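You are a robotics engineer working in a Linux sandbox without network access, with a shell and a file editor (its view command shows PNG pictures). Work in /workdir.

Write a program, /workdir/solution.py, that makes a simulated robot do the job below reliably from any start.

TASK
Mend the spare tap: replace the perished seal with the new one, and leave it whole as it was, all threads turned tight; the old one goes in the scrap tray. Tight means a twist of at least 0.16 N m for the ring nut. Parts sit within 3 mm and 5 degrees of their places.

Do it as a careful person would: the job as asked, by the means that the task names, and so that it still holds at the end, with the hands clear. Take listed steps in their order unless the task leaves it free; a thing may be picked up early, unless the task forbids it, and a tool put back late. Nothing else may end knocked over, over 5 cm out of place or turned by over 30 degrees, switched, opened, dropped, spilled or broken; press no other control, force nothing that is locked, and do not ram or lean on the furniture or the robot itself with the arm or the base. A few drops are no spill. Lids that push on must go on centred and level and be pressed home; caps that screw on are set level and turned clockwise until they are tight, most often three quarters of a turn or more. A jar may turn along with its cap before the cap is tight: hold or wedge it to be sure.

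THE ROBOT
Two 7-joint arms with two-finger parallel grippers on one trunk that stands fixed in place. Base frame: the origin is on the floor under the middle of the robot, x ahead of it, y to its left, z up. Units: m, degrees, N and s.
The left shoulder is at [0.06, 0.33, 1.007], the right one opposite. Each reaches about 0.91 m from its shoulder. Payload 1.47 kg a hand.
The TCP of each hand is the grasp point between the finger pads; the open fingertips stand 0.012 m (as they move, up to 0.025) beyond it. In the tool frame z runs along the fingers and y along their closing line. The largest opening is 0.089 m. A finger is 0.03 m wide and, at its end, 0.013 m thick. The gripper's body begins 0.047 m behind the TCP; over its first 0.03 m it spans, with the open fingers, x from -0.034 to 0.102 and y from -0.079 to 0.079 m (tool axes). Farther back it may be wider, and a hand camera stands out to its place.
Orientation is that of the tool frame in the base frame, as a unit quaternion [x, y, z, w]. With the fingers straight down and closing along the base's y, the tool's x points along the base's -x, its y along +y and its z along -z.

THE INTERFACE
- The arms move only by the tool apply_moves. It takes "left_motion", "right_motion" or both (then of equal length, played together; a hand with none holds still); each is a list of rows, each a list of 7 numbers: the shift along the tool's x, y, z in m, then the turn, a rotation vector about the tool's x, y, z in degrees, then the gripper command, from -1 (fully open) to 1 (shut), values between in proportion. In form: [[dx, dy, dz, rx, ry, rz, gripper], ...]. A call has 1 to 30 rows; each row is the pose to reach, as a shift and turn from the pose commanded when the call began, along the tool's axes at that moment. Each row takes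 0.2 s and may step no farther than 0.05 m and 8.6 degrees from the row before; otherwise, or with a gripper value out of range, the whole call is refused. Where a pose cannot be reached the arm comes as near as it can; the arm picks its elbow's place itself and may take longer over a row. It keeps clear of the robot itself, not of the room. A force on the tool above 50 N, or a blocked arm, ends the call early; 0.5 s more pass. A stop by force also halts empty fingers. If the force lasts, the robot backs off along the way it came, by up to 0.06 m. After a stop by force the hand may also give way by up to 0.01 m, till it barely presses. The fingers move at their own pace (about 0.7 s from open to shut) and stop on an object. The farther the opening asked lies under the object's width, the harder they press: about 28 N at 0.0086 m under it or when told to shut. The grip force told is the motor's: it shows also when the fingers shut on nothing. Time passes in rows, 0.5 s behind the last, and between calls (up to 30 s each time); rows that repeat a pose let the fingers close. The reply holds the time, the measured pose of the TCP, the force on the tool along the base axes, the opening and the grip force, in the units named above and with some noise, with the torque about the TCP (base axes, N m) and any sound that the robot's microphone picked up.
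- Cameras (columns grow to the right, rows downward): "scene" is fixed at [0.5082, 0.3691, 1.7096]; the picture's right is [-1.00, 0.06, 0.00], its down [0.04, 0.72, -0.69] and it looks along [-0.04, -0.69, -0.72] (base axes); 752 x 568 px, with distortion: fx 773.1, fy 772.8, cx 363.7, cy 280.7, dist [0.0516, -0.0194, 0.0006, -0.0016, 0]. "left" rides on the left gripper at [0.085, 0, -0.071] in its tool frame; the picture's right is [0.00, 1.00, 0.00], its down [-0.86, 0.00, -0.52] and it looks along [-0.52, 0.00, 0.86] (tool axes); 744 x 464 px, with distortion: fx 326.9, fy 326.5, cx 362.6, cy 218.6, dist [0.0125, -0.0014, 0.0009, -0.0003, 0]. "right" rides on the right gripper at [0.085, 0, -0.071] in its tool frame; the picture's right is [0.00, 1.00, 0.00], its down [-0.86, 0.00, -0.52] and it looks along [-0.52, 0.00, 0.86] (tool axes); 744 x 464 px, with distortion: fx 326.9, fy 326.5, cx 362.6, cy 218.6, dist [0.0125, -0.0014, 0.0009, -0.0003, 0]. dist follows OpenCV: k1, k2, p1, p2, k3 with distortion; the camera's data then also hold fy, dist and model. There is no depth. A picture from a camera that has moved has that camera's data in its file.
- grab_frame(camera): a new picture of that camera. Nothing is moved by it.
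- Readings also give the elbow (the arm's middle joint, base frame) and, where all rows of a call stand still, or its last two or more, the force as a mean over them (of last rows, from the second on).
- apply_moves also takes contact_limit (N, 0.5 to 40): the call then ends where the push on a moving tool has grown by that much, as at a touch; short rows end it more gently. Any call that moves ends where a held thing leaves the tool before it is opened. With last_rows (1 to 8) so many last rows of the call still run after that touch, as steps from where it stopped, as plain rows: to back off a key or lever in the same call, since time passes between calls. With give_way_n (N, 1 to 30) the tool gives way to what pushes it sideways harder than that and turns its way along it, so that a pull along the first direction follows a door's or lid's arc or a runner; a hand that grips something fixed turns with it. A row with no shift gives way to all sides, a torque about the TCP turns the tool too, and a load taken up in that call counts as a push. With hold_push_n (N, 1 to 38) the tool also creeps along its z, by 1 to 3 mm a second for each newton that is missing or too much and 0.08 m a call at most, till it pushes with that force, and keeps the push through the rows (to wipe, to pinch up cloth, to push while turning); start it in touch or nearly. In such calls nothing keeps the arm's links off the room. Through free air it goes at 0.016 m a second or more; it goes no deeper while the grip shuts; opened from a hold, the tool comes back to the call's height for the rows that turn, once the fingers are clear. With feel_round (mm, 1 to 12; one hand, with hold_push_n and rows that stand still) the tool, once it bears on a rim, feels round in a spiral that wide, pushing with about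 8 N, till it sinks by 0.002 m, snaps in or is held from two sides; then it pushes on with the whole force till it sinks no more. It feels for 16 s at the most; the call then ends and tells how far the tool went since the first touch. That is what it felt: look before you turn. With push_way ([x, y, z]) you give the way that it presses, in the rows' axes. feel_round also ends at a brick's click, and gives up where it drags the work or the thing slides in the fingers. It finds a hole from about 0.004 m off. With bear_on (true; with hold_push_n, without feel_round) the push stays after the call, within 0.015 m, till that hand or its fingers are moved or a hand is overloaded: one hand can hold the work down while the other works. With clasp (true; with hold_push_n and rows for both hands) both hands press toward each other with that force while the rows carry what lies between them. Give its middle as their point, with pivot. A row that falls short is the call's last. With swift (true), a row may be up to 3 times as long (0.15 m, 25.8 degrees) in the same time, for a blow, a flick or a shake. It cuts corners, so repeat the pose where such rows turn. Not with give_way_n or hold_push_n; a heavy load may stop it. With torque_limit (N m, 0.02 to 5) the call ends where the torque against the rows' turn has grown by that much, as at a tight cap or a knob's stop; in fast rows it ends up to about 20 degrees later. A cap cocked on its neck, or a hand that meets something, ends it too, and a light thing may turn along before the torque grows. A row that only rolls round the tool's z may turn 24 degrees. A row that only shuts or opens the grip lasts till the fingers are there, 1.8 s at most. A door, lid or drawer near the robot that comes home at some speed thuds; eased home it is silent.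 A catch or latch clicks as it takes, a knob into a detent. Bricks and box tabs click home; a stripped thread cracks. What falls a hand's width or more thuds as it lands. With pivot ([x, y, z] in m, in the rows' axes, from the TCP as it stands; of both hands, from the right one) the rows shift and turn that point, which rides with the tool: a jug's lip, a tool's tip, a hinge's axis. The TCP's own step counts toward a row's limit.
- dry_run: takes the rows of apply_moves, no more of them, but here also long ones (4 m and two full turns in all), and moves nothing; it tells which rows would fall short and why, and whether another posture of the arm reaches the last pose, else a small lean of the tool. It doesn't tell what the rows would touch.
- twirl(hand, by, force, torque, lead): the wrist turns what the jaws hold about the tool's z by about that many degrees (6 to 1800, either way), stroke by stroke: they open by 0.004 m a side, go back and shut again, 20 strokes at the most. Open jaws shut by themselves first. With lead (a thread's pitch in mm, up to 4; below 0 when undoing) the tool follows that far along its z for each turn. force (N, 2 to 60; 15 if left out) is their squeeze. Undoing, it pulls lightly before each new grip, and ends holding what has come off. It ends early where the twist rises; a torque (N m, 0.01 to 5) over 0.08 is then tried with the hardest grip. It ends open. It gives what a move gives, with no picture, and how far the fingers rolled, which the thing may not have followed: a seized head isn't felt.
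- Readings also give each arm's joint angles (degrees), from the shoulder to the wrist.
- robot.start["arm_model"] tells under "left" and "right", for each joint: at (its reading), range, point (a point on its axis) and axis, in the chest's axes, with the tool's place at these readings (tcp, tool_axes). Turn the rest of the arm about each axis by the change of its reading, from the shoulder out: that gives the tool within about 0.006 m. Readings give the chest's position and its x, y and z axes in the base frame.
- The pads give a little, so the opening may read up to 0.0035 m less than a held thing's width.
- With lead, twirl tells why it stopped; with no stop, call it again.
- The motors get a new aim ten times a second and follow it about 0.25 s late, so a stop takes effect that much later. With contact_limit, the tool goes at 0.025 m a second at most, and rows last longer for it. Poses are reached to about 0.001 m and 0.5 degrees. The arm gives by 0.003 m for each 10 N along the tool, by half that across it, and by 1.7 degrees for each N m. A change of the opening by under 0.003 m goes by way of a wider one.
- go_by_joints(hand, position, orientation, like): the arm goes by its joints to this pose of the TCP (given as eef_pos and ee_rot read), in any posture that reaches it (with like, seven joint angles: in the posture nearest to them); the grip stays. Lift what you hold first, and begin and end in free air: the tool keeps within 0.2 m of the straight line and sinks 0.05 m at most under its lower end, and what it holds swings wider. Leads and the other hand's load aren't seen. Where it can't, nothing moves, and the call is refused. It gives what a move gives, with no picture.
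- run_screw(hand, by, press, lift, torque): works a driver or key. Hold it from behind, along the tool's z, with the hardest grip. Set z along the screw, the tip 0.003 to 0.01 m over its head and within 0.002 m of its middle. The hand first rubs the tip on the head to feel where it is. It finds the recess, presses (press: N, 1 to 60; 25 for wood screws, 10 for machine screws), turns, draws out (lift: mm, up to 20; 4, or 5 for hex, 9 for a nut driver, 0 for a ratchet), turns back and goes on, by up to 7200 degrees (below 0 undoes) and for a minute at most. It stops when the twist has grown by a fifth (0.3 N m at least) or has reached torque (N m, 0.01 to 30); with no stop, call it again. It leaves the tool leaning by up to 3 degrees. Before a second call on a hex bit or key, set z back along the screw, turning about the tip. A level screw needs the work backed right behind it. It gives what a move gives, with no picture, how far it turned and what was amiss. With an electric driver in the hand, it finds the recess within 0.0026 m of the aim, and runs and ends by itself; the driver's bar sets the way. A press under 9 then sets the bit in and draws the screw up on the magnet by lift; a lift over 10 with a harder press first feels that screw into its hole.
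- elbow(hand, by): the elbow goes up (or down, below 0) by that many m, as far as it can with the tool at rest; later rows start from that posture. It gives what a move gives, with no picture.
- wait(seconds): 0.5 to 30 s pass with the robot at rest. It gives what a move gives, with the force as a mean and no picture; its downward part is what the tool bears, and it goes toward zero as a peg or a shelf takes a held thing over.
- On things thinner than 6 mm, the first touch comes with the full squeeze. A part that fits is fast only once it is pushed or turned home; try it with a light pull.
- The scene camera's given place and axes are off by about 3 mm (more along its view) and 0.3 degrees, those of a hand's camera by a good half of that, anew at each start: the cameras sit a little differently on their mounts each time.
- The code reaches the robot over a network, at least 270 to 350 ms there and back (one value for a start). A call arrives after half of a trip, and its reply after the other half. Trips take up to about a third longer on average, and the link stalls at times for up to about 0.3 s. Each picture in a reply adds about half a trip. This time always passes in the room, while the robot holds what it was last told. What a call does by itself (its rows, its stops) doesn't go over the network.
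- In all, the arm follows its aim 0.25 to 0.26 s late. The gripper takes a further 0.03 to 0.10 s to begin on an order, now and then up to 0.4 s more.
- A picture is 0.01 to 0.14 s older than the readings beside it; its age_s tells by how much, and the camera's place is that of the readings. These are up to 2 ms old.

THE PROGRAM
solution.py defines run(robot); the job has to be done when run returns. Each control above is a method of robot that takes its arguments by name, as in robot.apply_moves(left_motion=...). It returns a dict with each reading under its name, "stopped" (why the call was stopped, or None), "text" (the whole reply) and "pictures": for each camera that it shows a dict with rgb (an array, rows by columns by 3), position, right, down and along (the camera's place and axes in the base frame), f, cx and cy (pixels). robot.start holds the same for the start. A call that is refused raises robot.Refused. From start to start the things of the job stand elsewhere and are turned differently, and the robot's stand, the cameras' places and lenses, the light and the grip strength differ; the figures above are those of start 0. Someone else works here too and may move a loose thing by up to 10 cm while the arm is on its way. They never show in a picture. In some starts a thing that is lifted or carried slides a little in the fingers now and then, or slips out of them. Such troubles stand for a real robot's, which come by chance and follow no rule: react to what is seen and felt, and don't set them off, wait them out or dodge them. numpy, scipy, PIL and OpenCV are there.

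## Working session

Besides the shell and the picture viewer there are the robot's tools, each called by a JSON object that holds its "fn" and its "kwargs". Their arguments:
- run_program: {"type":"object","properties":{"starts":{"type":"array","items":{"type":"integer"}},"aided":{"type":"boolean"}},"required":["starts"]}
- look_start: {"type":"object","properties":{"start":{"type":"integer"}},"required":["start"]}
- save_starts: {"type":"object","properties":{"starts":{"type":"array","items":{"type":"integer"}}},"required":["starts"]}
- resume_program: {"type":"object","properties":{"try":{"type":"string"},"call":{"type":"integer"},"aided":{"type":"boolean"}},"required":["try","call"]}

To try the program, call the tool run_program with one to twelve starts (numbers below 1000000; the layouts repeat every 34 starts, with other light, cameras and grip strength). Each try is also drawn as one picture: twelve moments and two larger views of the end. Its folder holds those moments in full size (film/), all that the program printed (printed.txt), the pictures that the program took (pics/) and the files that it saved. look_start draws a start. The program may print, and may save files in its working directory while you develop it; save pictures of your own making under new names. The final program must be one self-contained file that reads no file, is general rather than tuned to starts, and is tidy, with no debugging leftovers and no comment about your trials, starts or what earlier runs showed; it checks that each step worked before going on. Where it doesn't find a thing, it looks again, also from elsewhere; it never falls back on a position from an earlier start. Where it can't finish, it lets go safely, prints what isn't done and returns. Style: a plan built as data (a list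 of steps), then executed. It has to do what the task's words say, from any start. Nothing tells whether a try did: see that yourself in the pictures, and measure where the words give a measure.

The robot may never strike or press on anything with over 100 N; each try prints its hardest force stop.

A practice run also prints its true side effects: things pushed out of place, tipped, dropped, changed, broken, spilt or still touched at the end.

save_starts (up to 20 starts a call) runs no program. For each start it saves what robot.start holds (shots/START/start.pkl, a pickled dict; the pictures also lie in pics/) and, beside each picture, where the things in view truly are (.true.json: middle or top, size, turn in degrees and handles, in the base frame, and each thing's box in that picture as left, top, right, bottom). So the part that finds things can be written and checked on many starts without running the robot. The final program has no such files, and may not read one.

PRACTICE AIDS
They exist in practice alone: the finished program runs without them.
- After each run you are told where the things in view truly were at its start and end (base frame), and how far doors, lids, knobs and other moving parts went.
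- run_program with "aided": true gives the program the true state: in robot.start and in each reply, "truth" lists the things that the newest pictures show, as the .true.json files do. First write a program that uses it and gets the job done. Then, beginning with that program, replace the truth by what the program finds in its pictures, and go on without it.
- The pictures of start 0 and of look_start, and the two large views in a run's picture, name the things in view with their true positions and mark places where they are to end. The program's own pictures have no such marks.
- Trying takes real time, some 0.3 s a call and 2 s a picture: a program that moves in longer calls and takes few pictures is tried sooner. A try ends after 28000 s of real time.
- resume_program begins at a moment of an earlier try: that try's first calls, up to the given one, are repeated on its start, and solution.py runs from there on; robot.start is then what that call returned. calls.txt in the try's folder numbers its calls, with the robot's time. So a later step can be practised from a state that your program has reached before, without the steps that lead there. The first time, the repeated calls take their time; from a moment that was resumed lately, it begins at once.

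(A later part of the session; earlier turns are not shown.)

```bash
cd /workdir; cat src/a_geom.py src/c_parts.py src/d_arm.py
```

```text
"""Mends the spare tap: strips it, changes the seal and puts it together again."""
import re
from contextlib import suppress
from copy import copy
from dataclasses import dataclass, field
from functools import cached_property, lru_cache
from itertools import accumulate, combinations, islice, product, takewhile

import cv2
import numpy as np
from scipy import ndimage
from scipy.optimize import least_squares
from scipy.spatial.distance import cdist
from scipy.spatial.transform import Rotation


class Setback(Exception):
    """A step went wrong in a way that another go may mend."""


class Loss(Setback):
    """A thing was searched for all over the bench, in vain."""


# ---------------------------------------------------------------- geometry

UP = np.array([0.0, 0.0, 1.0])


def turn(degrees):
    """Rotation matrix of a rotation vector."""
    return cv2.Rodrigues(np.radians(degrees, dtype=float))[0]


def pose(position=(0, 0, 0), axes=np.eye(3)):
    matrix = np.eye(4)
    matrix[:3, :3], matrix[:3, 3] = axes, position
    return matrix


def nudge(six):
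    """Pose of a shift (m) and a rotation vector (degrees)."""
    return pose(six[:3], turn(six[3:]))


def nudges(sixes, frame):
    """Movements of the base frame for many shifts and turns, given about a frame's origin along its axes."""
    moves = np.tile(np.eye(4), (len(sixes), 1, 1))
    moves[:, :3, :3], moves[:, :3, 3] = Rotation.from_rotvec(sixes[:, 3:], degrees=True).as_matrix(), sixes[:, :3]
    return frame @ moves @ np.linalg.inv(frame)


def six_of(matrix):
    return np.r_[matrix[:3, 3], Rotation.from_matrix(matrix[:3, :3]).as_rotvec(degrees=True)]


def apply(matrix, points):
    return points @ matrix[:3, :3].T + matrix[:3, 3]


def unit(vectors):
    return vectors / (np.linalg.norm(vectors, axis=-1, keepdims=True) + 1e-12)


def raised(matrix, by):
    return pose(UP * by) @ matrix


def heading(degrees):
    angle = np.radians(degrees)
    return np.stack([np.cos(angle), np.sin(angle), 0 * angle], -1)


def bearing(vector):
    return np.degrees(np.arctan2(vector[1], vector[0]))


def wrap(degrees):
    return (degrees + 180) % 360 - 180


def upright(position, yaw=0.0):
    return pose(position, turn(UP * yaw))


def tilt_of(matrix):
    return np.degrees(np.arccos(np.clip(matrix[2, 2], -1, 1)))


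FINGERS_DOWN = np.diag([1.0, -1.0, -1.0])


def tool(position, yaw, lean=0.0):
    """Tool pose with the camera towards yaw and the fingers leaning that way."""
    return pose(position, turn(UP * yaw) @ turn([0, -lean, 0]) @ FINGERS_DOWN)


def swing_and_yaw(matrix):
    """Splits a tool's orientation into its lean (a rotation vector) and its yaw."""
    back = -matrix[:3, 2]
    axis = np.array([-back[1], back[0], 0])
    size = np.linalg.norm(axis)
    swing = axis / max(size, 1e-9) * np.degrees(np.arctan2(size, back[2]))
    return swing, bearing(turn(-swing) @ matrix[:3, 0])


def grid(centre, half, step):
    """A level square of points round the centre."""
    ticks = np.arange(-round(half / step), round(half / step) + 1) * step
    x, y = np.meshgrid(ticks, ticks, indexing="ij")
    return np.stack([x, y, 0 * x], -1) + centre


def blur(image, sigma):
    return cv2.GaussianBlur(image, (0, 0), sigma)


# ---------------------------------------------------------------- the tap and its parts

@dataclass(eq=False)
class Thing:
    """Something on the worktop. Its frame lies at the bottom of its bore, with x along its lever or tube."""

    name: str
    shape: Shape
    bulk: list              # upright columns (x, y, radius, top) that enclose it
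    width: float = 0.0      # where the fingers hold it
    bite: float = 0.0       # height of the fingertips over its underside
    seat: float = 0.0       # height of its place on the tap over the worktop
    round: bool = True
    rests: list = field(default_factory=lambda: [np.eye(4)])    # the ways it can lie, the upright one first
    snaps: bool = False     # whether it is a push fit
    close_up: Shape = None  # a finer shape, if more shows of it in the fingers
    pose: np.ndarray = None
    yaw: float = 0.0        # its heading on the tap

    @property
    def middle(self):
        return apply(self.pose, self.shape.middle)

    @property
    def tipped(self):
        return tilt_of(self.pose) > 40

    def columns(self, where):
        """Upright columns (x, y, radius, top) in the base frame that enclose the thing at that pose."""
        if tilt_of(where) > 40:
            return np.insert(apply(where, self.shape.spots[:120]) + UP * 0.002, 2, 0.005, 1)
        bulk = np.array(self.bulk)
        tops = apply(where, bulk[:, [0, 1, 3]])
        return np.c_[tops[:, :2], bulk[:, 2], tops[:, 2] + bulk[:, 2] * np.sin(np.radians(tilt_of(where)))]


POST_TOP, SPINDLE_TOP = 0.133, 0.167
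THREAD_PITCH, THREAD_LENGTH, TIGHT = 0.0015, 0.009, 0.16
TUBE_RISE, TUBE_GRIP = 17, np.array([0.055, 0, 0.030])
TRAY_HALF, TRAY_FLOOR, TRAY_RIM = (0.06, 0.045), 0.004, 0.022


def ring(colour, inner, outer, height):
    return colour, lathe((inner, 0.5), (outer, 0.5), (outer, height), (inner, height))


def tap_body():
    shape = Shape(("red", lathe((0, 3), (53.5, 3), (53.5, 13), (45, 22), (33.5, 25), (33.5, 36), (0, 36))),
                  ("chrome", lathe((0, 36), (24, 36), (24, 60), (0, 60))),
                  ("brass", lathe((0, 60), (15.5, 60), (15.5, 112), (17, 112), (17, 133), (0, 133))),
                  ("blue", lathe((0, 133), (14.5, 133), (14.5, 143.5), (0, 143.5))),
                  ("white", block((-4.4, -4.4, 143.5), (4.4, 4.4, 168))))
    bulk = [(0, 0, 0.056, 0.03), (0, 0, 0.033, 0.04), (0, 0, 0.024, 0.06), (0, 0, 0.017, 0.143), (0, 0, 0.007, SPINDLE_TOP),
            (-0.06, 0, 0.007, 0.025), *((-0.074, y, 0.007, 0.025) for y in (0, -0.014, -0.028, -0.042))]
    return Thing("tap", shape, bulk, round=False)


def scrap_tray():
    angles = np.add.outer([0, 90, 180, 270], [0, 30, 60, 90]).ravel()
    corners = np.repeat([[1, 1, 0], [-1, 1, 0], [-1, -1, 0], [1, -1, 0]], 4, 0) * [0.0485, 0.0335, 0]
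    outer, inner = corners + heading(angles) * 0.0115, corners + heading(angles) * 0.0085
    rows = [outer / 100, outer, outer + UP * TRAY_RIM, inner + UP * TRAY_RIM, inner + UP * 0.006, inner / 100 + UP * 0.004]
    rim = np.linspace(outer, np.roll(outer, 1, 0), 17).reshape(-1, 3)
    bulk = [(x, y, 0.004, TRAY_RIM) for x, y, _ in rim[np.unique(np.rint(rim / 0.005), axis=0, return_index=True)[1]]]
    return Thing("scrap tray", Shape(("yellow", np.array(rows))), bulk, round=False)


def grounded(shape, axes):
    """The pose that has a shape, so turned, touch a level floor under its middle."""
    return pose(np.r_[-(axes @ shape.middle)[:2], -(shape.faces @ axes[2]).min()], axes)


def lying(shape, *downs):
    """Poses of a shape on the floor, with each of these directions of it pointing down."""
    return [grounded(shape, Rotation.align_vectors(-UP, down)[0].as_matrix()) for down in downs]


def plain_ring(name, colour, bite, seat, inner=18, outer=24, height=8):
    shape = Shape(ring(colour, inner, outer, height))
    return Thing(name, shape, [(0, 0, outer / 1000, height / 1000)], outer / 500, bite, seat,
                 rests=[np.eye(4), *lying(shape, (0, 1, 0))])


def handle_shape(slope, lever):
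    dot = lathe((0, 25), (2.3, 25), (2.3, 26), (0, 26), sides=12)
    return Shape(("chrome", lathe((0, 0), (19, 0), (18.3, 21.5), (9, 24.3), (0, 25.3))),
                 ("chrome", apply(nudge([0.012, 0, 0, 0, -slope, 0]), lever)),
                 ("blue", dot + [0, 0.004, 0]), ("red", dot - [0, 0.004, 0]))


def make_parts():
    handle = handle_shape(7.7, block((0, -8, 17.5), (77, 8, 22.5)))
    shroud = Shape((["white"] + ["chrome"] * 3 + ["white"] * 3,
                    lathe((25.5, 0), (28, 0), (28, 25), (22, 31), (8.5, 31), (8.5, 26), (25.5, 22))))
    spout = Shape(ring("chrome", 18, 24.5, 42), ("chrome", pipe(10.5, (22, 0, 20.5), (63, 0, 23.5))),
                  ("chrome", pipe(10.5, (59, 0, 22.7), (140.5, 0, 55.3), round_end=True)),
                  ("chrome", pipe(11, (140.5, 0, 15), (140.5, 0, 47))))
    lever = [(x, 0, 0.012, 0.033) for x in (0.025, 0.042, 0.059, 0.076)]
    tube = [(x, 0, 0.012, 0.026 + 0.3 * x) for x in np.arange(0.035, 0.145, 0.015)]
    parts = [
        Thing("handle", handle, [(0, 0, 0.019, 0.03), *lever], 0.038, 0.003, 0.153, False,
              lying(handle, (0, 0, -1), (0.13, 1, 0), (0.13, -1, 0), (-0.08, 0, 1), (0.36, 0, -1)), snaps=True,
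              close_up=handle_shape(8.6, block((0, -8.3, 17.2), (77, 8.3, 22.2), chamfer=1.45))),
        Thing("shroud", shroud, [(0, 0, 0.028, 0.031)], 0.056, 0.005, 0.120,
              rests=lying(shroud, (0, 0, -1), (0, 0, 1), (0, 1, 0)), snaps=True),
        plain_ring("ring nut", "brass", 0.003, 0.1185, 18.2, 23, 14),
        plain_ring("slip ring", "white", 0.0015, 0.110),
        Thing("spout", spout, [(0, 0, 0.0245, 0.042), *tube], 0.021, 0.0, 0.068, False,
              lying(spout, (0.12, 0, -1), (0.1, 1, 0), (0.1, -1, 0), (-0.145, 0, 1))),
        plain_ring("old seal", "brown", 0.0012, 0.060),
        plain_ring("new seal", "blue", 0.0015, 0.060),
    ]
    return {part.name: part for part in parts}


def grips(part):
    """Ways to hold an upright part: (cost, tool pose in the part's frame)."""
    if part.name == "spout":
        tube = turn([0, -TUBE_RISE, 0])[:, 0]
        for roll in 0, -12, 12, -24, 24:
            yield abs(roll) * 2e-4, pose(TUBE_GRIP, turn(tube * roll)) @ tool(UP * 0.014, 180)
        return
    ways = product(range(0, 360, 15), (0, 15, 30, 55)) if part.round else product((0, -20, 20), (0, -20, 20))
    for yaw, lean in ways:
        # The fingers' lowest corner goes where the pads cover most of the part's flank.
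        side = np.copysign(0.015, lean)
        corner = -0.004 / np.tan(np.radians(2 * lean)) if lean else -side
        at_corner = tool(heading(yaw) * corner + UP * part.bite, yaw, lean)
        cost = abs(lean) * 2e-4 + (0 if part.round else abs(yaw) * 3e-5)
        yield cost, at_corner @ pose([side, 0, -fingertip(part.width)])


def pinches(part):
    """Ways to take hold of a part that has fallen over: (width, tool pose in the part's frame)."""
    if part.name == "handle":
        lever = turn([0, -8.6, 0]) @ turn([90, 0, 0])
        places = [(0.005, [x, 0, 0.018 + 0.15 * x], lever) for x in (0.042, 0.062)]
        places += [(part.width, UP * z, turn(UP * spin)) for z in (0.006, 0.012) for spin in range(0, 180, 20)]
    elif part.name == "spout":
        places = [(0.022, [0.06, 0, 0.024], turn([0, -13, 0]) @ turn([spin, 0, 0])) for spin in range(0, 180, 10)]
    else:
        places = [(part.width, part.shape.middle * [0, 0, 0.8], turn(UP * spin)) for spin in range(0, 180, 10)]
    for (width, centre, axes), flip, pitch in product(places, (0, 180), range(0, 360, 12)):
        grip = pose(centre, axes @ turn([0, pitch, 0]) @ turn(UP * flip)) @ pose(UP * (0.008 - fingertip(width)))
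        x, y, z = apply(np.linalg.inv(grip), part.shape.spots).T
        beside = (abs(x) < 0.018) & (abs(y) > width / 2 + 0.003) & (z < fingertip(width) + 0.003)
        if not beside.any() and z.min() > -0.04:
            yield width, grip


# ---------------------------------------------------------------- the arm

WIDEST = 0.089
UPPER_ARM, FOREARM, FOREARM_CRANK = 0.298, 0.351, 12.7


def fingertip(opening):
    """How far the fingertips stand beyond the TCP; they swing on links of 55 mm."""
    return np.sqrt(0.055 ** 2 - (opening / 2 - 0.009) ** 2) - 0.030


@lru_cache
def hand_points(opening):
    """Points that fill the hand, in the tool frame."""
    gap = opening / 2
    halves = [
        ((-0.015, 0.015), (gap, gap + 0.013), (-0.015, fingertip(opening))),
        ((-0.018, 0.018), (gap, gap + 0.032), (-0.047, -0.018)),
        ((-0.034, 0.034), (0, 0.06 + 0.2 * opening), (-0.13, -0.047)),
        ((0.073, 0.112), (0, 0.022), (-0.10, -0.06)),
        ((-0.065, 0.08), (0, 0.03), (-0.13, -0.087)),
        ((-0.05, 0.05), (0, 0.05), (-0.22, -0.13)),
    ]
    points = []
    for box in halves:
        spacing = 0.008 if box[2][1] > 0 else 0.014 if box[2][1] > -0.08 else 0.03
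        ticks = [np.linspace(low, high, int(np.ceil((high - low) / spacing)) + 1) for low, high in box]
        points += [point for point in product(*ticks) if any(v in ends for v, ends in zip(point, box))]
    return np.r_[points, np.multiply(points, [1, -1, 1])]


@lru_cache(4)
def finger_shape(opening):
    gap, tip = opening * 500, fingertip(opening) * 1000
    halves = [block((-15, gap, -18), (15, gap + 13, tip)), block((-17, gap, -55), (17, gap + 30, -18))]
    return Shape(*(("black", rows) for half in halves for rows in (half, half * [-1, -1, 1])))


class Arm:
    """One arm. It keeps track of the commanded pose, from which all rows count."""

    ROLL_LIMIT = 168

    def __init__(self, robot, side):
        self.robot, self.side, self.reply = robot, side, robot.start
        self.model = {name: np.array(value) for name, value in robot.start["arm_model"][side].items()}
        self.chest = pose(robot.start["chest position"], np.transpose(robot.start["chest axes"]))
        self.shoulder = apply(self.chest, self.model["point"][1])
        self.hand_sign = 1 if side == "right" else -1
        self.aim = self.measured
        self.command = -1.0
        self.camera = np.linalg.inv(self.measured) @ View(robot.start["pictures"][side]).given
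        self.mount = np.eye(4)
        self.snapped = False        # whether a push fit was last heard to take rather than to let go

    def reading(self, name):
        return np.array(self.reply[f"{self.side}_{name}"])

    @property
    def measured(self):
        return pose(self.reading("eef_pos"), Rotation.from_quat(self.reading("ee_rot")).as_matrix())

    @property
    def opening(self):
        return float(self.reading("opening"))

    @property
    def force(self):
        return self.reading("mean force" if f"{self.side}_mean force" in self.reply else "force")

    @property
    def wrist_roll(self):
        """The last joint's angle, clockwise from above."""
        return self.hand_sign * self.reading("joint angles")[6]

    def azimuth(self, position):
        return bearing(position - self.shoulder)

    def outward(self, target):
        """The level direction across the plane of the arm, away from the other arm."""
        return heading(self.azimuth(target[:3, 3]) - 90 * self.hand_sign)

    def twist(self, target):
        """The hand's yaw against the plane of the arm, which the last joint has to supply."""
        return wrap(swing_and_yaw(target)[1] - self.azimuth(target[:3, 3]))

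    def wrist(self, target):
        """The wrist's centre: behind the hand and set off towards the shoulder."""
        along = target[:3, 2]
        behind = target[:3, 3] - 0.247 * along
        aside = self.shoulder - behind - along * (along @ (self.shoulder - behind))
        return behind + 0.076 * aside / np.linalg.norm(aside)

    def stretch(self, target):
        """How far the wrist has to be from the shoulder."""
        return np.linalg.norm(self.wrist(target) - self.shoulder)

    def bend(self, target):
        """How far the wrist is from straight, where the elbow would swing about, and the roll that this takes up."""
        wrist = self.wrist(target) - self.shoulder
        span, ahead = np.linalg.norm(wrist), heading(bearing(wrist))
        at_wrist = np.arccos(min(1, (span ** 2 + FOREARM ** 2 - UPPER_ARM ** 2) / (2 * span * FOREARM)))
        slope = np.arcsin(wrist[2] / span) - at_wrist - np.radians(FOREARM_CRANK)
        down, left = np.array([ahead * np.sin(slope) - UP * np.cos(slope), [-ahead[1], ahead[0], 0]]) @ target[:3, 2]
        return np.degrees([down + 0.5 * abs(left), 0.85 * np.arctan2(left, down)])

    def reaches(self, target):
        wrist = self.wrist(target) - self.shoulder
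        if np.linalg.norm(wrist) > 0.64 or np.hypot(*wrist[:2]) < 0.17:
            return False
        twist, (bend, roll) = self.twist(target), self.bend(target)
        return bend > 0 and max(abs(twist), abs(twist + roll)) < self.ROLL_LIMIT

    def drawn_in(self, target):
        """The pose moved towards the shoulder until the arm is long enough for it."""
        for _ in range(40):
            if self.stretch(target) > 0.64:
                target = pose(heading(self.azimuth(target[:3, 3])) * -0.005) @ target
        return target

    def look(self):
        """A picture from the hand's camera, placed by the arm's own readings so that eye and hand agree."""
        self.reply = {**self.reply, **self.robot.grab_frame(camera=self.side)}
        view = View(self.reply["pictures"][self.side])
        view.hand, view.opening = self.measured, self.opening
        view.given = view.hand @ self.camera
        view.pose = view.given @ self.mount
        return view

    def send(self, rows, **options):
        """Plays rows; tells whether a limit given in the options ended them."""
        motion = [[float(value) for value in (*row, self.command)] for row in rows]
        self.reply = self.robot.apply_moves(**{f"{self.side}_motion": motion}, **options)
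        stopped, last = self.reply["stopped"], np.array(rows[-1])
        for sound in re.findall(r"\b(snap|pop)\b", self.reply["text"]):
            self.snapped = sound == "snap"
        if stopped and "contact_limit" in options and "row's line" in stopped:
            reached = six_of(np.linalg.inv(self.aim) @ self.measured)
            last *= reached[:3] @ last[:3] / (last[:3] @ last[:3])
            self.aim = self.aim @ nudge(last)
            return True
        self.aim = self.aim @ nudge(last)
        error = six_of(np.linalg.inv(self.aim) @ self.measured)
        astray = np.linalg.norm(error[:3]) > 0.012 or np.linalg.norm(error[3:]) > 5
        if stopped or astray or "hold_push_n" in options:
            self.aim = self.measured
        elif len(rows) > 2 and np.allclose(rows[-1], rows[-3]) and np.linalg.norm(self.force) < 3:
            self.aim = self.aim @ nudge(0.4 * error)
        if stopped and ("feel_round" in options or "torque_limit" in options and "torque grew" in stopped):
            return True
        if stopped or (astray and not options):
            raise Setback(stopped or "the arm fell short")
        return False

    def between(self, start, end, pace):
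        """Poses from start to end, turning the way that the last joint allows."""
        (swing, yaw), (last_swing, _) = swing_and_yaw(start), swing_and_yaw(end)
        way = end[:3, 3] - start[:3, 3]
        by = self.twist(end) - self.twist(start) + self.azimuth(end[:3, 3]) - self.azimuth(start[:3, 3])
        count = int(max(np.linalg.norm(way) / pace, (abs(by) + np.linalg.norm(last_swing - swing)) / 8)) + 1
        return [pose(start[:3, 3] + t * way, turn(swing + t * (last_swing - swing))) @ tool(0, yaw + t * by)
                for t in np.arange(1, count + 1) / count]

    def path(self, targets, pace):
        return [each for start, end in zip([self.aim, *targets], targets) for each in self.between(start, end, pace)]

    def play(self, poses, rest, **options):
        poses = poses + poses[-1:] * rest
        while poses:
            rows = [six_of(np.linalg.inv(self.aim) @ each) for each in poses[:30]]
            rows = list(takewhile(lambda row: np.linalg.norm(row[3:]) < 165, rows))
            if self.send(rows, **options):
                return True
            poses = poses[len(rows):]
        return False

    def move(self, *targets, pace=0.03, rest=2, **options):
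        return self.play(self.path(targets, pace), rest, **options)

    def feel(self, target, limit):
        """Moves gently; tells whether something stopped the hand."""
        return self.move(target, pace=0.004, contact_limit=limit)

    def slide(self, target, limit, slack=0.0):
        """Moves gently to within slack of a pose and goes on after a graze; tells whether the hand jammed."""
        for _ in range(8):
            before = self.measured
            if not self.feel(target, limit) or np.linalg.norm((target - self.measured)[:3, 3]) < slack:
                return False
            if np.linalg.norm((self.measured - before)[:3, 3]) < 0.0012:
                break
        return True

    def feel_round(self):
        """Pushes down and feels round in a spiral for the way in."""
        self.send([np.zeros(6)] * 2, hold_push_n=8, feel_round=4, push_way=(-self.aim[2, :3]).tolist())

    def roll(self, degrees, advance=0.0, pace=23, **options):
        """Turns clockwise about the tool's axis while advancing along it."""
        count = int(abs(degrees) / pace) + 1
        shares = [*np.arange(1, count + 1) / count, 1, 1]
        return self.send([np.array([0, 0, advance, 0, 0, degrees]) * share for share in shares], **options)

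    def ask_opening(self, opening):
        self.command = float(np.clip(1 - 2 * opening / WIDEST, -1, 1))

    def set_opening(self, opening):
        self.ask_opening(opening)
        self.send([np.zeros(6)])

    def change_posture(self, target, like):
        orientation = Rotation.from_matrix(target[:3, :3]).as_quat()
        self.reply = self.robot.go_by_joints(hand=self.side, position=target[:3, 3].tolist(),
                                             orientation=orientation.tolist(), like=[float(q) for q in like])
        self.aim = self.measured
        if self.reply["stopped"]:
            raise Setback(self.reply["stopped"])

    def linkage(self, joints):
        """The tool's pose, its Jacobian and a point of each joint at these readings."""
        model, link, points, axes = self.model, self.chest, [], []
        for point, axis, change in zip(model["point"], model["axis"], joints - model["at"]):
            points.append(apply(link, point))
            axes.append(link[:3, :3] @ axis)
            swing = turn(axis * change)
            link = link @ pose(point - swing @ point, swing)
        hand = link @ pose(model["tcp"], model["tool_axes"].T)
        return hand, np.c_[np.cross(axes, hand[:3, 3] - points), axes].T, np.array(points)

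    def follow(self, joints, target, rounds=3):
        """The joints that reach the target with the least movement, as the arm's own control finds them."""
        for _ in range(rounds):
            hand, jacobian, _ = self.linkage(joints)
            error = np.r_[target[:3, 3] - hand[:3, 3], cv2.Rodrigues(target[:3, :3] @ hand[:3, :3].T)[0].ravel()]
            change = np.degrees(jacobian.T @ np.linalg.solve(jacobian @ jacobian.T + 1e-5 * np.eye(6), error))
            joints = joints + change / max(1, abs(change).max() / 15)
        return joints

    def strays(self, joints):
        """By how much a posture misses having the elbow up and no farther out than the shoulder, and the roll in range."""
        elbow, wrist = self.linkage(joints)[2][[3, 5]] - self.shoulder
        out, aside = -self.hand_sign * elbow[1], abs(elbow @ heading(bearing(wrist) + 90))
        return np.maximum([3 * (out - 0.025), aside - 0.09, (abs(joints[6]) - 172) / 200], 0).sum()

    def swivels(self, joints):
        """Runs of postures that swing the elbow ever farther round, either way, with the tool at rest."""
        for sense in 1, -1:
            steps = [joints]
            for _ in range(7):
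                jacobian = self.linkage(steps[-1])[1]
                way = np.array([(-1) ** k * np.linalg.det(np.delete(jacobian, k, 1)) for k in range(7)])
                steps = [*steps, self.follow(steps[-1] + sense * 15 * way / abs(way).max(), self.aim)]
                yield steps

    def tuck(self, path):
        """Swings the elbow to where it will stray least along a path; tells for how many of its poses that will do."""
        def forecast(joints):
            return np.array([self.strays(each) for each in accumulate(path, self.follow, initial=joints)])

        def cost(steps):
            ahead = np.average(forecast(steps[-1]), weights=0.9 ** np.arange(len(path) + 1))
            return ahead + 5e-4 * len(steps) + max(map(self.strays, steps))

        here, now = self.aim, self.reading("joint angles")
        if forecast(now).max() > 0.005:
            with suppress(self.robot.Refused):
                for joints in min([now], *self.swivels(now), key=cost)[1:]:
                    self.change_posture(here, joints)
        ahead = forecast(self.reading("joint angles"))
        return max(4, sum(np.maximum.accumulate(ahead[1:]) < ahead[0] + 0.02))

    def glide(self, *targets, pace, rest=2):
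        """Moves through free air, minding the elbow on the way and for a descent at the end."""
        path = self.path(targets, pace)
        while path:
            count = self.tuck([*path, raised(path[-1], -0.07)])
            self.play(path[:count], rest)
            path = path[count:]

    def unfold(self, target):
        """Goes to a pose with the elbow up and the last joint mid-range."""
        half = self.hand_sign * self.azimuth(target[:3, 3]) / 2
        self.change_posture(target, self.follow(np.array([half, -15, half, 80, 0, 90, 0]), target, 20))
```

```bash
cd /workdir; cat src/g_handler.py
```

```text
# ---------------------------------------------------------------- handling the parts

class Handler(Scout):
    """Takes parts up and puts them down, by sight and by touch."""

    def __init__(self, robot):
        super().__init__(robot)
        self.first_hold = None      # the part's pose in the tool frame when it was gripped
        self.makeshift = False      # whether the grip is only good for standing the part up again
        self.berth = None           # the pose on the worktop that is kept for the spout

    def hand_for(self, where):
        """The hand's pose that has the held part at that pose."""
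        return where @ np.linalg.inv(self.hold)

    @staticmethod
    def landing(part, hold, width):
        """The most upright pose on a level floor in which the hand can leave a part, and the tilt that remains."""
        goal = hold[:3, :3] @ part.rests[0][2, :3]
        ups = np.r_[[goal], unit(grid(-UP, 2.0, 0.2).reshape(-1, 3))]
        room = (hand_points(width) @ ups.T).min(0) - (apply(hold, part.shape.spots) @ ups.T).min(0)
        tilts = np.degrees(np.arccos(np.clip(ups @ goal, -1, 1)))
        index = np.argmin(tilts + 1e3 * (ups[:, 2] > -0.45) + 1e5 * np.maximum(-0.002 - room, 0))
        return lying(part.shape, -ups[index] @ hold[:3, :3])[0], tilts[index]

    def choose_grip(self, part):
        """The hand's pose for taking a part up; the fingers open for it with the next move."""
        def options(cost, width, hands):
            if apply(hands[0], hand_points(width))[:, 2].min() > self.bench.axis[2]:
                for play, extra in (0.018, 0), (0.009, 0.006):
                    yield Option(cost + 0.2 * self.strain(hands[0]) + extra, hands, width, play)

        def proper():
            places = [part.pose] + ([] if part.round else [self.bench.seat(part)])
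            for cost, grip in grips(part):
                yield from options(cost, part.width, [place @ grip for place in places])

        def makeshift():
            for width, grip in pinches(part):
                if (part.pose @ grip)[2, 2] < -0.5 and self.arm.reaches(part.pose @ grip):
                    yield from options(3e-4 * self.landing(part, np.linalg.inv(grip), width)[1], width, [part.pose @ grip])

        chosen, self.makeshift = self.best([] if part.tipped else proper(), part), False
        if chosen.room < -0.002 and not self.bench.seated(part):
            other = self.best(makeshift(), part)
            if other.room > chosen.room + 0.002:
                chosen, self.makeshift = other, True
        if not chosen.hands:
            raise Setback(f"the {part.name} is out of reach")
        self.width = chosen.width
        self.arm.ask_opening(chosen.width + chosen.play)
        return chosen.hands[0]

    def choose_spot(self, part, hold, rest):
        """The hand's pose that leaves a part so held on bare worktop, well apart from everything else."""
        bench, spout = self.bench, self.bench.parts["spout"]
        kept_free = [] if part is spout else [spout.columns(bench.seat(spout)), spout.columns(self.berth)]
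        columns, bulk = np.concatenate([bench.columns(part), *kept_free]), np.array(part.bulk)

        def margin(points):
            return bench.worktop.read(bench.worktop.margin, points)

        def space(points):
            beside = cdist(points[:, :2], columns[:, :2]) - columns[:, 2]
            return np.minimum(beside.min(1), margin(points) - 0.015)

        def options(indices):
            for index, yaw in product(indices, np.arange(0, 360, 30) + 13 * len(self.failures)):
                stand = upright(spots[index], yaw) @ rest
                hands = [stand @ grip]
                if not part.round and tilt_of(rest) < 40:
                    hands.append(upright(spots[index], bearing(stand[:3, 0])) @ part.rests[0] @ next_grip)
                if all(map(self.arm.reaches, hands)) and self.arm.stretch(raised(hands[0], 0.15)) < 0.635:
                    room = (space(apply(stand, bulk[:, [0, 1, 3]])) - bulk[:, 2]).min()
                    if room > 0.012:
                        cost = costs[index] + 0.2 * max(roomy - room, 0) + 0.5 * self.strain(hands[0])
                        yield Option(cost, hands, part.width, 0.018)

        grip, next_grip = np.linalg.inv(hold), next(grips(part))[1]
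        roomy = 0.055 if tilt_of(rest) < 40 else 0.11
        spots = grid(bench.axis, 0.36, 0.015).reshape(-1, 3)
        spots = spots[space(spots) > 0.025]
        far = np.linalg.norm((spots - self.arm.shoulder)[:, :2], axis=1) - 0.58
        costs = (0.05 * np.linalg.norm(spots - bench.axis, axis=1) + 0.1 * np.maximum(far, 0)
                 + 0.1 * np.maximum(0.15 - margin(spots), 0))
        likely = np.argsort(costs + 0.2 * np.maximum(roomy + 0.025 - space(spots), 0))
        for start in range(0, len(likely), 300):
            for hand in self.best(options(likely[start:start + 300]), part, 0.002).hands:
                return hand
        raise Setback(f"there is no room for the {part.name}")

    def keep_berth(self):
        """Keeps a place free for the spout, which needs the most room and comes off late."""
        spout = self.bench.parts["spout"]
        hold = np.linalg.inv(next(grips(spout))[1])
        self.berth = self.choose_spot(spout, hold, spout.rests[0]) @ hold

    def choose_drop(self, part):
        """The hand's pose that leaves the held ring in the tray, dipped if the hand would meet the rim."""
        middle, options = self.bench.tray.pose[:3, 3] + UP * TRAY_FLOOR, []
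        for yaw, dip in product(range(0, 360, 15), range(0, 50, 10)):
            across = self.hand_for(upright(0, yaw))[:3, 1]
            stand = pose(middle + UP * part.width / 2 * np.sin(np.radians(dip)), turn(-across * dip) @ turn(UP * yaw))
            options.append(Option(dip * 1e-4 + self.strain(self.hand_for(stand)), [self.hand_for(stand)], self.width))
        chosen = self.best(options, part)
        if not chosen.hands:
            raise Setback("the scrap tray is out of reach")
        return chosen.hands[0]

    # ------------------------------------------------------------ gripping and letting go

    @property
    def gripping(self):
        return max(self.width - 0.007, 0.001) < self.arm.opening < self.width + 0.004

    def close_on(self, part, hand):
        """Shuts the fingers, which centre the part between them."""
        self.arm.set_opening(0)
        if not self.gripping:
            raise Setback(f"the fingers missed the {part.name}")
        self.held, self.hold = part, np.linalg.inv(self.arm.measured) @ part.pose
        self.hold[1, 3] = (np.linalg.inv(hand) @ part.pose)[1, 3]
        self.first_hold = self.hold

    def grip(self, part):
        hand = self.arrive(part, lambda: self.choose_grip(part))
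        if self.arm.aim[2, 3] > hand[2, 3] + 0.06 and self.clearance(hand, self.width + 0.018, part) > 0:
            self.arm.move(raised(hand, 0.045), rest=0)
        if self.arm.feel(hand, 4) and self.arm.aim[2, 3] > hand[2, 3] + 0.003:
            raise Setback(f"something is in the way of the {part.name}")
        self.close_on(part, hand)

    def check_hold(self):
        self.held.pose = self.arm.measured @ self.hold
        if not self.gripping:
            raise Setback(f"the {self.held.name} slipped out of the fingers")

    def measure_hold(self):
        """Sees how the part lies in the fingers; gives the picture."""
        self.check_hold()
        view = self.look()
        if self.bench.in_fingers(view, self.held, view.hand @ self.first_hold):
            self.hold = np.linalg.inv(view.hand) @ self.held.pose
        pads = UP * (fingertip(self.width) - 0.005)
        slide = self.hold @ np.linalg.inv(self.first_hold)
        self.makeshift |= np.linalg.norm(apply(slide, pads) - pads) > 0.007 or np.linalg.norm(six_of(slide)[3:]) > 20
        note_hold(self, view)
        return view

    def release(self):
        part, self.held = self.held, None
        part.pose = self.arm.measured @ self.hold
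        self.arm.set_opening(self.width + 0.014)
        if self.makeshift:
            self.arm.move(self.arm.aim @ pose(UP * -0.035), pace=0.015)
        self.arm.move(self.over(self.arm.aim), pace=0.02)

    def set_down(self, hand):
        """Lowers the held part from over that pose of the hand until it touches, and lets go."""
        self.arm.move(raised(hand, 0.018), pace=0.02, rest=0)
        self.arm.feel(raised(hand, -0.008), 2.5)
        self.check_hold()
        if self.arm.aim[2, 3] > hand[2, 3] + 0.0055 and len(self.failures) < 3:
            raise Setback(f"the {self.held.name} touches down too early")
        self.release()

    def put_aside(self, part):
        rest, tilt = self.landing(part, self.hold, self.width)
        hand = self.choose_spot(part, self.hold, rest)
        self.travel(self.over(hand))
        self.set_down(hand)
        if tilt > 10:
            self.hunt(part)
        else:
            self.locate(part)

    # ------------------------------------------------------------ along the post

    def held_fast(self, pull):
        """Whether the gripped part resists a pull."""
        return self.arm.feel(raised(self.arm.aim, 0.008), pull)

    def centre_by_touch(self):
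        """Brings the held part's bore midway between the places where it touches the post."""
        for way in heading(swing_and_yaw(self.arm.aim)[1] + np.array([0, 90])):
            start, touches = self.arm.aim, []
            for side in 1, -1:
                self.arm.move(pose(way * side * 0.009) @ start, pace=0.002, contact_limit=1.5)
                touches.append((self.arm.measured - start)[:3, 3] @ way)
            note("   touches", np.multiply(touches, 1000))
            self.arm.move(pose(way * np.mean(touches)) @ start)

    def lift(self, part):
        if not self.bench.on_post(part):
            self.arm.move(self.over(self.arm.aim), pace=0.015)
            return
        if self.wary and not part.snaps and self.bench.seated(part):
            self.arm.move(raised(self.arm.aim, 0.003))
            self.centre_by_touch()
        if self.arm.slide(self.over(self.arm.aim), 30 if part.snaps else 6):
            raise Setback(f"the {part.name} catches on the post")

    def line_up(self, part, height):
        """Brings the held part over the post, by a picture that shows both; gives the hand's pose at that height."""
        def hand_at(yaw):
            return self.hand_for(upright(self.bench.axis + UP * height, yaw))

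        yaws = range(0, 360, 15) if part.round else [part.yaw]
        chosen = self.best([Option(self.strain(hand_at(yaw)), [hand_at(yaw)], self.width) for yaw in yaws], part)
        if not chosen.hands:
            self.makeshift = True
            raise Setback(f"the {part.name} cannot be put on in this grip")
        yaw, top = bearing((chosen.hands[0] @ self.hold)[:3, 0]), self.over(chosen.hands[0])
        beside = [self.over(pose(heading(swing_and_yaw(top)[1] + side) * 0.055) @ top) for side in (90, -90)]
        self.travel(min(beside, key=self.arm.stretch))
        self.bench.sight_post(self.measure_hold(), part)
        if self.makeshift:
            raise Setback(f"the {part.name} has shifted in the fingers")
        self.arm.move(self.over(hand_at(yaw)), pace=0.02)
        return hand_at(yaw)

    def thread_on(self, part, height):
        """Lowers the held part over the post, to that height or until it sits."""
        hand = self.line_up(part, height)
        note_aim(self, hand)
        if self.wary and not part.snaps and not self.arm.feel(raised(hand, POST_TOP + 0.004 - height), 2.5):
            self.centre_by_touch()
            hand = raised(self.arm.aim, (hand - self.arm.aim)[2, 3])
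        if self.arm.slide(raised(hand, -0.004), 3.5, slack=0.0055) and part.snaps:
            self.arm.feel_round()
        note_aim(self, hand)
        self.check_hold()
        if self.bench.height(part) > height + 0.0032:
            raise Setback(f"the {part.name} catches on the post")

    def press_home(self, part):
        """Pushes, and harder if no snap is heard; the arm's give makes some 2 N of each millimetre."""
        for depth in 0.004, 0.009:
            start = self.arm.aim
            self.arm.move(raised(start, -depth), pace=0.002)
            self.arm.move(raised(start, -0.001), pace=0.002, rest=1)
            if self.arm.snapped:
                return
        raise Setback(f"the {part.name} does not snap on")

    # ------------------------------------------------------------ the thread

    def rewind(self, nut, end, height):
        """Lets go of the nut, rolls the wrist to one end of its range and grips again with the fingertips so high."""
        self.held = None
        self.arm.set_opening(nut.width + 0.012)
        self.arm.roll(end * self.arm.ROLL_LIMIT - self.arm.wrist_roll)
        nut.pose = upright(self.bench.axis + UP * self.bench.height(nut))
        hand = tool(self.bench.axis + UP * (height + fingertip(nut.width)), swing_and_yaw(self.arm.aim)[1])
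        self.arm.move(hand)
        self.close_on(nut, hand)

    def unscrew(self, nut):
        for stroke in range(12):
            if not self.held_fast(6):
                return
            self.rewind(nut, 1, self.bench.height(nut) + nut.bite)
            if stroke == 0:
                self.arm.roll(-20, pace=2)
            degrees = -self.arm.ROLL_LIMIT - self.arm.wrist_roll
            self.arm.roll(degrees, degrees / 360 * THREAD_PITCH)
            nut.pose = raised(nut.pose, -degrees / 360 * THREAD_PITCH)
        raise Setback("the ring nut does not come free")

    def snug(self):
        """Turns on by small steps; tells whether the twist rises well beyond what tight means."""
        twists = []
        while len(twists) < 20 and self.arm.wrist_roll < self.arm.ROLL_LIMIT + 2:
            self.arm.roll(2)
            twists.append(self.arm.reading("torque")[2])
            if len(twists) > 1 and not 0.06 < np.mean(twists[-2:]) < 1.5 * TIGHT:
                return np.mean(twists[-2:]) > TIGHT
        return len(twists) > 10 and np.mean(twists[-6:]) > 1.2 * TIGHT

    def screw_on(self, nut):
        """One stroke, slow near the thread's end; tells whether the nut has come tight."""
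        self.rewind(nut, -1, nut.seat + 0.0045)
        for _ in range(8):
            start = self.arm.wrist_roll
            if start > self.arm.ROLL_LIMIT - 25:
                break
            pace = 23 if self.bench.height(nut) > nut.seat + 0.0035 else 6.2
            degrees = min(self.arm.ROLL_LIMIT - start, 27.5 * pace)
            stopped = self.arm.roll(degrees, pace=pace, hold_push_n=3, torque_limit=0.1)
            nut.pose = raised(nut.pose, (start - self.arm.wrist_roll) / 360 * THREAD_PITCH)
            if stopped and self.snug():
                return True
        return False
```

```bash
cd /workdir; cat src/h_job.py src/f_scout.py
```

```text
# ---------------------------------------------------------------- the job

class Job(Handler):
    """The steps of the repair. Each checks its own result, and can be begun again after a setback."""

    # ahead of the tap, to its left and over it (m); the hand's twist and lean (degrees)
    VIEWPOINTS = [(-0.05, -0.19, 0.28, 0, 28), (-0.05, 0, 0.28, 0, 28), (-0.03, 0.14, 0.28, 0, 28),
                  (-0.03, 0, 0.24, -90, 0), (-0.03, 0, 0.24, 90, 0), (-0.03, 0, 0.24, 160, 0)]

    def __init__(self, robot):
        super().__init__(robot)
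        self.first_views = [View(picture) for picture in robot.start["pictures"].values()]

    def find_tap(self):
        """Roughly where the tap's stand is; if the first pictures do not show it, both hands look round."""
        for twist in 90, 0, -90, None:
            stand = find_stand(self.first_views)
            if stand is not None or twist is None:
                break
            for arm in self.arms:
                arm.move(tool(arm.aim[:3, 3], arm.azimuth(arm.aim[:3, 3]) + twist, 20), rest=3)
                self.first_views.append(arm.look())
        if stand is None:
            raise Setback("the tap is nowhere to be seen")
        return stand

    def survey(self):
        """Takes the nearer arm for the work, and with its camera takes stock of the bench."""
        stand, bench = self.find_tap(), self.bench
        arm, idle = sorted(self.arms, key=lambda arm: np.linalg.norm(arm.shoulder - stand))
        rests = [idle.shoulder + heading(idle.azimuth(idle.aim[:3, 3]) - idle.hand_sign * by) * 0.28 for by in range(0, 120, 5)]
        rest = next((each for each in rests if np.linalg.norm((each - stand)[:2]) > 0.47), rests[-1])
        idle.move(tool(np.r_[rest[:2], idle.aim[2, 3]], idle.azimuth(rest) + idle.twist(idle.aim)), pace=0.04, rest=0)
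        self.arm, views, azimuth = arm, [], arm.azimuth(stand)
        arm.unfold(tool(arm.shoulder * [1, 1, 0] + heading(azimuth) * 0.40 + UP * (stand[2] + 0.33), azimuth, 12))
        for ahead, left, height, twist, lean in self.VIEWPOINTS:
            position = stand + heading(azimuth) * ahead + heading(azimuth + 90) * left + UP * height
            target = arm.drawn_in(tool(position, arm.azimuth(position) + twist + 20 * self.wary * (twist < 100), lean))
            arm.glide(target, pace=0.04, rest=3)
            views.append(arm.look())
        arm.mount, level = calibrate(views, stand)
        bench.take_stock(views, np.r_[stand[:2], level])
        bench.worktop.complete(bench.columns(), arm.shoulder)
        for thing in bench.tray, bench.parts["new seal"]:
            if thing.pose is None:
                self.hunt(thing)
                bench.worktop.complete(bench.columns(), arm.shoulder)
        self.keep_berth()

    def pick(self, part):
        """Gets a part into the fingers and clear of everything, from wherever it is."""
        if self.held is not part:
            self.grip(part)
            if part.name == "ring nut" and self.bench.on_post(part):
                self.unscrew(part)
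            self.lift(part)
        self.measure_hold()

    def fetch(self, part):
        """Picks a part up in a proper grip, standing it up first if need be."""
        for _ in range(5):
            self.pick(part)
            if not self.makeshift:
                return
            self.put_aside(part)
        raise Setback(f"the {part.name} will not stand upright")

    def take_off(self, part):
        self.pick(part)
        self.put_aside(part)
        if part.tipped:
            raise Setback(f"the {part.name} is not standing up")

    def scrap(self, part):
        tray = self.bench.tray
        if self.held is None and self.bench.in_tray(part):
            self.face(tray.middle, part, leans=(10, 25, 40))
            self.locate(tray)
        else:
            self.fetch(part)
            self.set_down(self.arrive(tray, lambda: self.choose_drop(part)))
            part.pose = upright(np.r_[part.middle[:2], self.bench.axis[2] + TRAY_FLOOR])
        self.locate(part)
        if not self.bench.in_tray(part):
            raise Setback(f"the {part.name} is not in the tray")

    def put_on(self, part):
        """The new seal is let go below the thread and slides the last bit, as the palm would meet the spindle."""
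        sits = part.seat + THREAD_LENGTH * (part.name == "ring nut")
        self.fetch(part)
        self.arm.snapped = False
        self.thread_on(part, POST_TOP - 0.026 if part.name == "new seal" else sits)
        if part.snaps:
            self.press_home(part)
        self.release()
        part.pose = raised(self.bench.seat(part), sits - part.seat)
        self.inspect(part)
        if not self.bench.seated(part):
            raise Setback(f"the {part.name} is not down on its seat")

    def tighten(self, nut):
        if self.held or not self.bench.seated(nut):
            self.put_on(nut)
        self.grip(nut)
        tight = any(self.screw_on(nut) for _ in range(12))
        self.release()
        nut.pose = self.bench.seat(nut)
        self.inspect(nut)
        if self.bench.height(nut) > nut.seat + 0.0045:
            self.take_off(nut)
            raise Setback("the ring nut does not run down its thread")
        if not tight:
            raise Setback("the ring nut does not come tight")

    def straighten(self, part):
        """Swings the spout or the handle back to where it pointed, should it have turned."""
        for _ in range(3):
            views = self.look_twice(part.middle, part)
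            if not (views and self.bench.sight_heading(views, part)):
                raise Setback(f"the {part.name} is hard to make out")
            off = wrap(bearing(part.pose[:3, 0]) - part.yaw)
            note("   heading off", off)
            if abs(off) < 2.5:
                return
            self.grip(part)
            offs = np.linspace(off, 0, int(abs(off) / 4) + 2)[1:]
            self.arm.move(*(self.hand_for(self.bench.seat(part) @ upright(0, each)) for each in offs), contact_limit=12)
            self.release()
        raise Setback(f"the {part.name} does not stay straight")

    def stand_back(self):
        azimuth = self.arm.azimuth(self.bench.axis)
        self.travel(tool(self.arm.shoulder * [1, 1, 0] + heading(azimuth) * 0.33 + UP * (self.bench.axis[2] + 0.32), azimuth))

    def recover(self, part=None):
        """Gets the hand clear, with its part if that is still in the fingers and comes along; else finds the part."""
        if self.bench.worktop is None:
            return
        self.makeshift |= len(self.failures) % 3 == 0      # time for a fresh grip
        if self.held and not self.gripping:
            self.held.pose, self.held = self.arm.measured @ self.hold, None
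        if self.held is None:
            self.arm.set_opening(self.width + 0.014)
            self.arm.move(self.arm.drawn_in(self.over(self.arm.aim)), pace=0.02)
        elif self.arm.slide(self.arm.drawn_in(self.over(self.arm.aim)), 10):
            self.release()
        if part and self.held is None:
            self.locate(part)

    def give_up(self):
        """Puts down what the hand holds and takes the hand away."""
        if self.held and len(self.failures) < 3:
            self.put_aside(self.held)
        if self.held:
            self.arm.feel(raised(self.arm.aim, -0.01 - self.bench.height(self.held)), 2.5)
            self.release()
        if self.bench.worktop is not None:
            self.stand_back()


PLAN = [
    ("look the bench over", Job.survey),
    ("take the handle off", Job.take_off, "handle"),
    ("take the shroud off", Job.take_off, "shroud"),
    ("undo the ring nut", Job.take_off, "ring nut"),
    ("take the slip ring off", Job.take_off, "slip ring"),
    ("take the spout off", Job.take_off, "spout"),
    ("put the old seal in the scrap tray", Job.scrap, "old seal"),
    ("fit the new seal", Job.put_on, "new seal"),
    ("put the spout back", Job.put_on, "spout"),
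    ("put the slip ring back", Job.put_on, "slip ring"),
    ("put the ring nut back", Job.put_on, "ring nut"),
    ("turn the ring nut tight", Job.tighten, "ring nut"),
    ("see that the spout points as before", Job.straighten, "spout"),
    ("put the shroud back", Job.put_on, "shroud"),
    ("put the handle back", Job.put_on, "handle"),
    ("see that the handle points as before", Job.straighten, "handle"),
    ("see that the old seal is still in the tray", Job.scrap, "old seal"),
    ("take the hand away", Job.stand_back),
]
GOES = 10


def carry_out(robot, job, words, step, *names):
    """Whether a step got done, at the first go or a later one."""
    job.failures, parts = [], [job.bench.parts[name] for name in names]
    while len(job.failures) < GOES:
        note("STEP", words, len(job.failures))
        try:
            if job.wary or step is Job.give_up:
                job.recover(*parts)
            step(job, *parts)
            return True
        except (Setback, robot.Refused) as trouble:
            print(f"Setback ({words}): {trouble}")
            job.failures += [job.choice] * (5 if isinstance(trouble, Loss) else 1)
    return False


def run(robot):
    job = Job(robot)
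    for index, step in enumerate(PLAN):
        if not carry_out(robot, job, *step):
            carry_out(robot, job, "let go safely", Job.give_up)
            print("Not done:", "; ".join(words for words, *_ in PLAN[index:]))
            return
    print("The tap is mended.")


# ---------------------------------------------------------------- finding room and finding things

@dataclass
class Option:
    """One way of doing something: the poses that the hand must take, and how its fingers stand."""

    cost: float
    hands: list
    width: float
    play: float = 0.014
    room: float = -np.inf


class Scout:
    """Moves the working arm about the bench without touching anything, and looks for things."""

    def __init__(self, robot):
        self.bench = Bench()
        self.arms = [Arm(robot, side) for side in ("left", "right")]
        self.held = self.hold = None    # the part in the fingers and its pose in the tool frame
        self.width = 0.056              # of the part that the fingers hold, held last or are about to hold
        self.stances = []               # where pictures have been taken from
        self.choice = np.eye(4)         # the hand's pose that was chosen last
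        self.failures = []              # the poses so chosen when the step in hand went wrong

    @property
    def wary(self):
        return bool(self.failures)

    def gaps(self, points, but=None):
        """How far each point is beside and above each column."""
        columns = self.bench.columns(but, self.held)
        return cdist(points[:, :2], columns[:, :2]) - columns[:, 2], points[:, None, 2] - columns[:, 3]

    def clearance(self, hand, opening, but):
        """The room round the hand; coming over ground that is merely unknown weighs less than meeting a thing."""
        points, worktop = apply(hand, hand_points(opening)), self.bench.worktop
        forearm = self.arm.wrist(hand) + self.arm.outward(hand) * 0.11
        unknown = worktop.read(worktop.headroom, np.r_[points, [forearm]]).min() - 0.01
        return min(np.maximum(*self.gaps(points, but)).min(), max(unknown, unknown / 5))

    def over(self, hand):
        """The pose straight over this one from which the hand and its load can travel."""
        points = hand_points(self.width)
        if self.held:
            points = np.r_[points, apply(self.hold, self.held.shape.spots)]
        points = apply(hand, points)
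        beside, above = self.gaps(points)
        floor = self.bench.axis[2] + 0.078 - points[:, 2].min()
        return raised(hand, max(floor, (0.009 - above[beside < 0.05]).max(initial=0)))

    def usable(self, hand):
        return self.arm.reaches(hand) and self.arm.reaches(self.over(hand))

    def strain(self, hand):
        """A small cost that keeps the arm away from its limits and the elbow in."""
        arm = self.arm
        sprawl = max(-hand[:3, 2] @ arm.outward(hand), 0)
        return (0.002 * (arm.twist(hand) / 180) ** 2 + 0.1 * max(arm.stretch(hand) - 0.53, 0)
                + 0.04 * sprawl ** 2 + 0.001 * max(25 - arm.bend(hand)[0], 0))

    def distrust(self, hand):
        """A cost for being like a pose that has led to a setback."""
        return sum(0.008 * np.exp(-(((hand - other) * [1, 1, 1, 12]) ** 2).sum()) for other in self.failures)

    def best(self, options, but, least=-np.inf):
        """The option that leaves the most room for the least cost; one without poses if none will do."""
        ample, top, chosen = 0.015, -np.inf, Option(0, [], self.width)
        for option in sorted(options, key=lambda option: option.cost):
            if ample - option.cost <= top:
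                break
            if all(map(self.usable, option.hands)):
                option.room = min(ample, *(self.clearance(hand, option.width + option.play, but) for hand in option.hands))
                worth = option.room + 3 * min(option.room, 0) - option.cost - self.distrust(option.hands[0])
                if worth > top and option.room > least:
                    top, chosen, self.choice = worth, option, option.hands[0]
        return chosen

    def travel(self, target):
        """Goes to a pose no higher than the things on the way make it necessary."""
        path = [self.arm.aim, *self.arm.between(self.arm.aim, target, 0.03)]
        level = np.array([each[2, 3] for each in path])
        needed = np.array([self.over(raised(each, self.bench.axis[2] - each[2, 3]))[2, 3] for each in path])
        needed[[0, -1]] = np.maximum(needed, level)[[0, -1]]
        heights = np.minimum(np.maximum.accumulate(needed), np.maximum.accumulate(needed[::-1])[::-1])
        way = [self.arm.drawn_in(raised(each, by)) for each, by in zip(path, heights - level)]
        if heights[0] > level[0] + 0.002:
            self.arm.move(way[0])
        self.arm.glide(*way[1:], target, pace=0.02 if self.held else 0.04)

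    def look(self):
        view = self.arm.look()
        self.stances.append(view.pose[:3, 3])
        if self.held:
            self.held.pose = view.hand @ self.hold
        return view

    def face(self, point, thing, leans=(0, 20, 40)):
        """Whether the camera could be brought to bear on that point, from a side not tried lately."""
        around = point + heading(np.arange(0, 360, 60)) * 0.045 + UP * 0.01
        ahead = np.array([0, -0.18, 1]) * (0.27 - 0.6 * (point - self.bench.axis)[2])
        options = []
        for yaw, lean in product(range(0, 360, 30), leans):
            hand = self.over(tool(point - apply(tool(0, yaw, lean) @ self.arm.camera, ahead), yaw, lean))
            eye = (hand @ self.arm.camera)[:3, 3]
            sights = np.linspace(around, eye, 25).reshape(-1, 3)
            blocked = (np.maximum(*self.gaps(sights, thing)).min(1) < 0).reshape(25, -1).any(0).mean()
            fresh = min([np.linalg.norm(eye - other) for other in self.stances[-5:]] + [0.12])
            options.append(Option(0.012 * blocked - 0.1 * fresh + 0.5 * self.strain(hand), [hand], self.width))
        hands = self.best(options, None, 0.005).hands
        if hands:
            self.travel(hands[0])
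        return bool(hands)

    def look_twice(self, point, thing, **how):
        return [self.look() for _ in range(2) if self.face(point, thing, **how)]

    def inspect(self, thing):
        """Whether a thing is where it is thought to be, or at least on the post if it was over that."""
        bench = self.bench
        if bench.confirm([self.look()], thing):
            return True
        if bench.off_axis(thing) > 0.06 or bench.height(thing) < 0.05:
            return False
        views = self.look_twice(bench.axis + UP * 0.12, thing, leans=(0, 55))
        return bool(views) and bench.along_post(views, thing)

    def hunt(self, thing):
        """Looks over ever farther patches of the worktop, from two sides each."""
        bench = self.bench
        last = bench.axis if thing.pose is None else np.r_[thing.middle[:2], bench.axis[2]]
        patches = sorted(grid(last, 0.4, 0.2).reshape(-1, 3), key=lambda patch: np.linalg.norm(patch - last))
        for patch in patches[:21]:
            if bench.worktop.read(bench.worktop.margin, patch) > -0.08:
                if bench.seek(self.look_twice(patch, thing), thing, patch, 0.125):
                    return
        if not bench.seated(thing):
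            raise Loss(f"the {thing.name} is nowhere to be seen")

    def locate(self, thing):
        if self.bench.seated(thing) and not self.wary:
            self.bench.sight_post(self.look(), None)
        elif not self.inspect(thing):
            self.hunt(thing)

    def arrive(self, thing, choose):
        """Goes over the hand's pose chosen for a thing, and chooses anew if the thing turns out to be elsewhere."""
        for _ in range(4):
            hand, was = choose(), thing.pose
            self.travel(self.over(hand))
            self.locate(thing)
            if abs(apply(thing.pose, thing.shape.spots) - apply(was, thing.shape.spots)).max() < 0.008:
                hand = thing.pose @ np.linalg.inv(was) @ hand
                self.travel(self.over(hand))
                return hand
        raise Setback(f"the {thing.name} is hard to make out")
```

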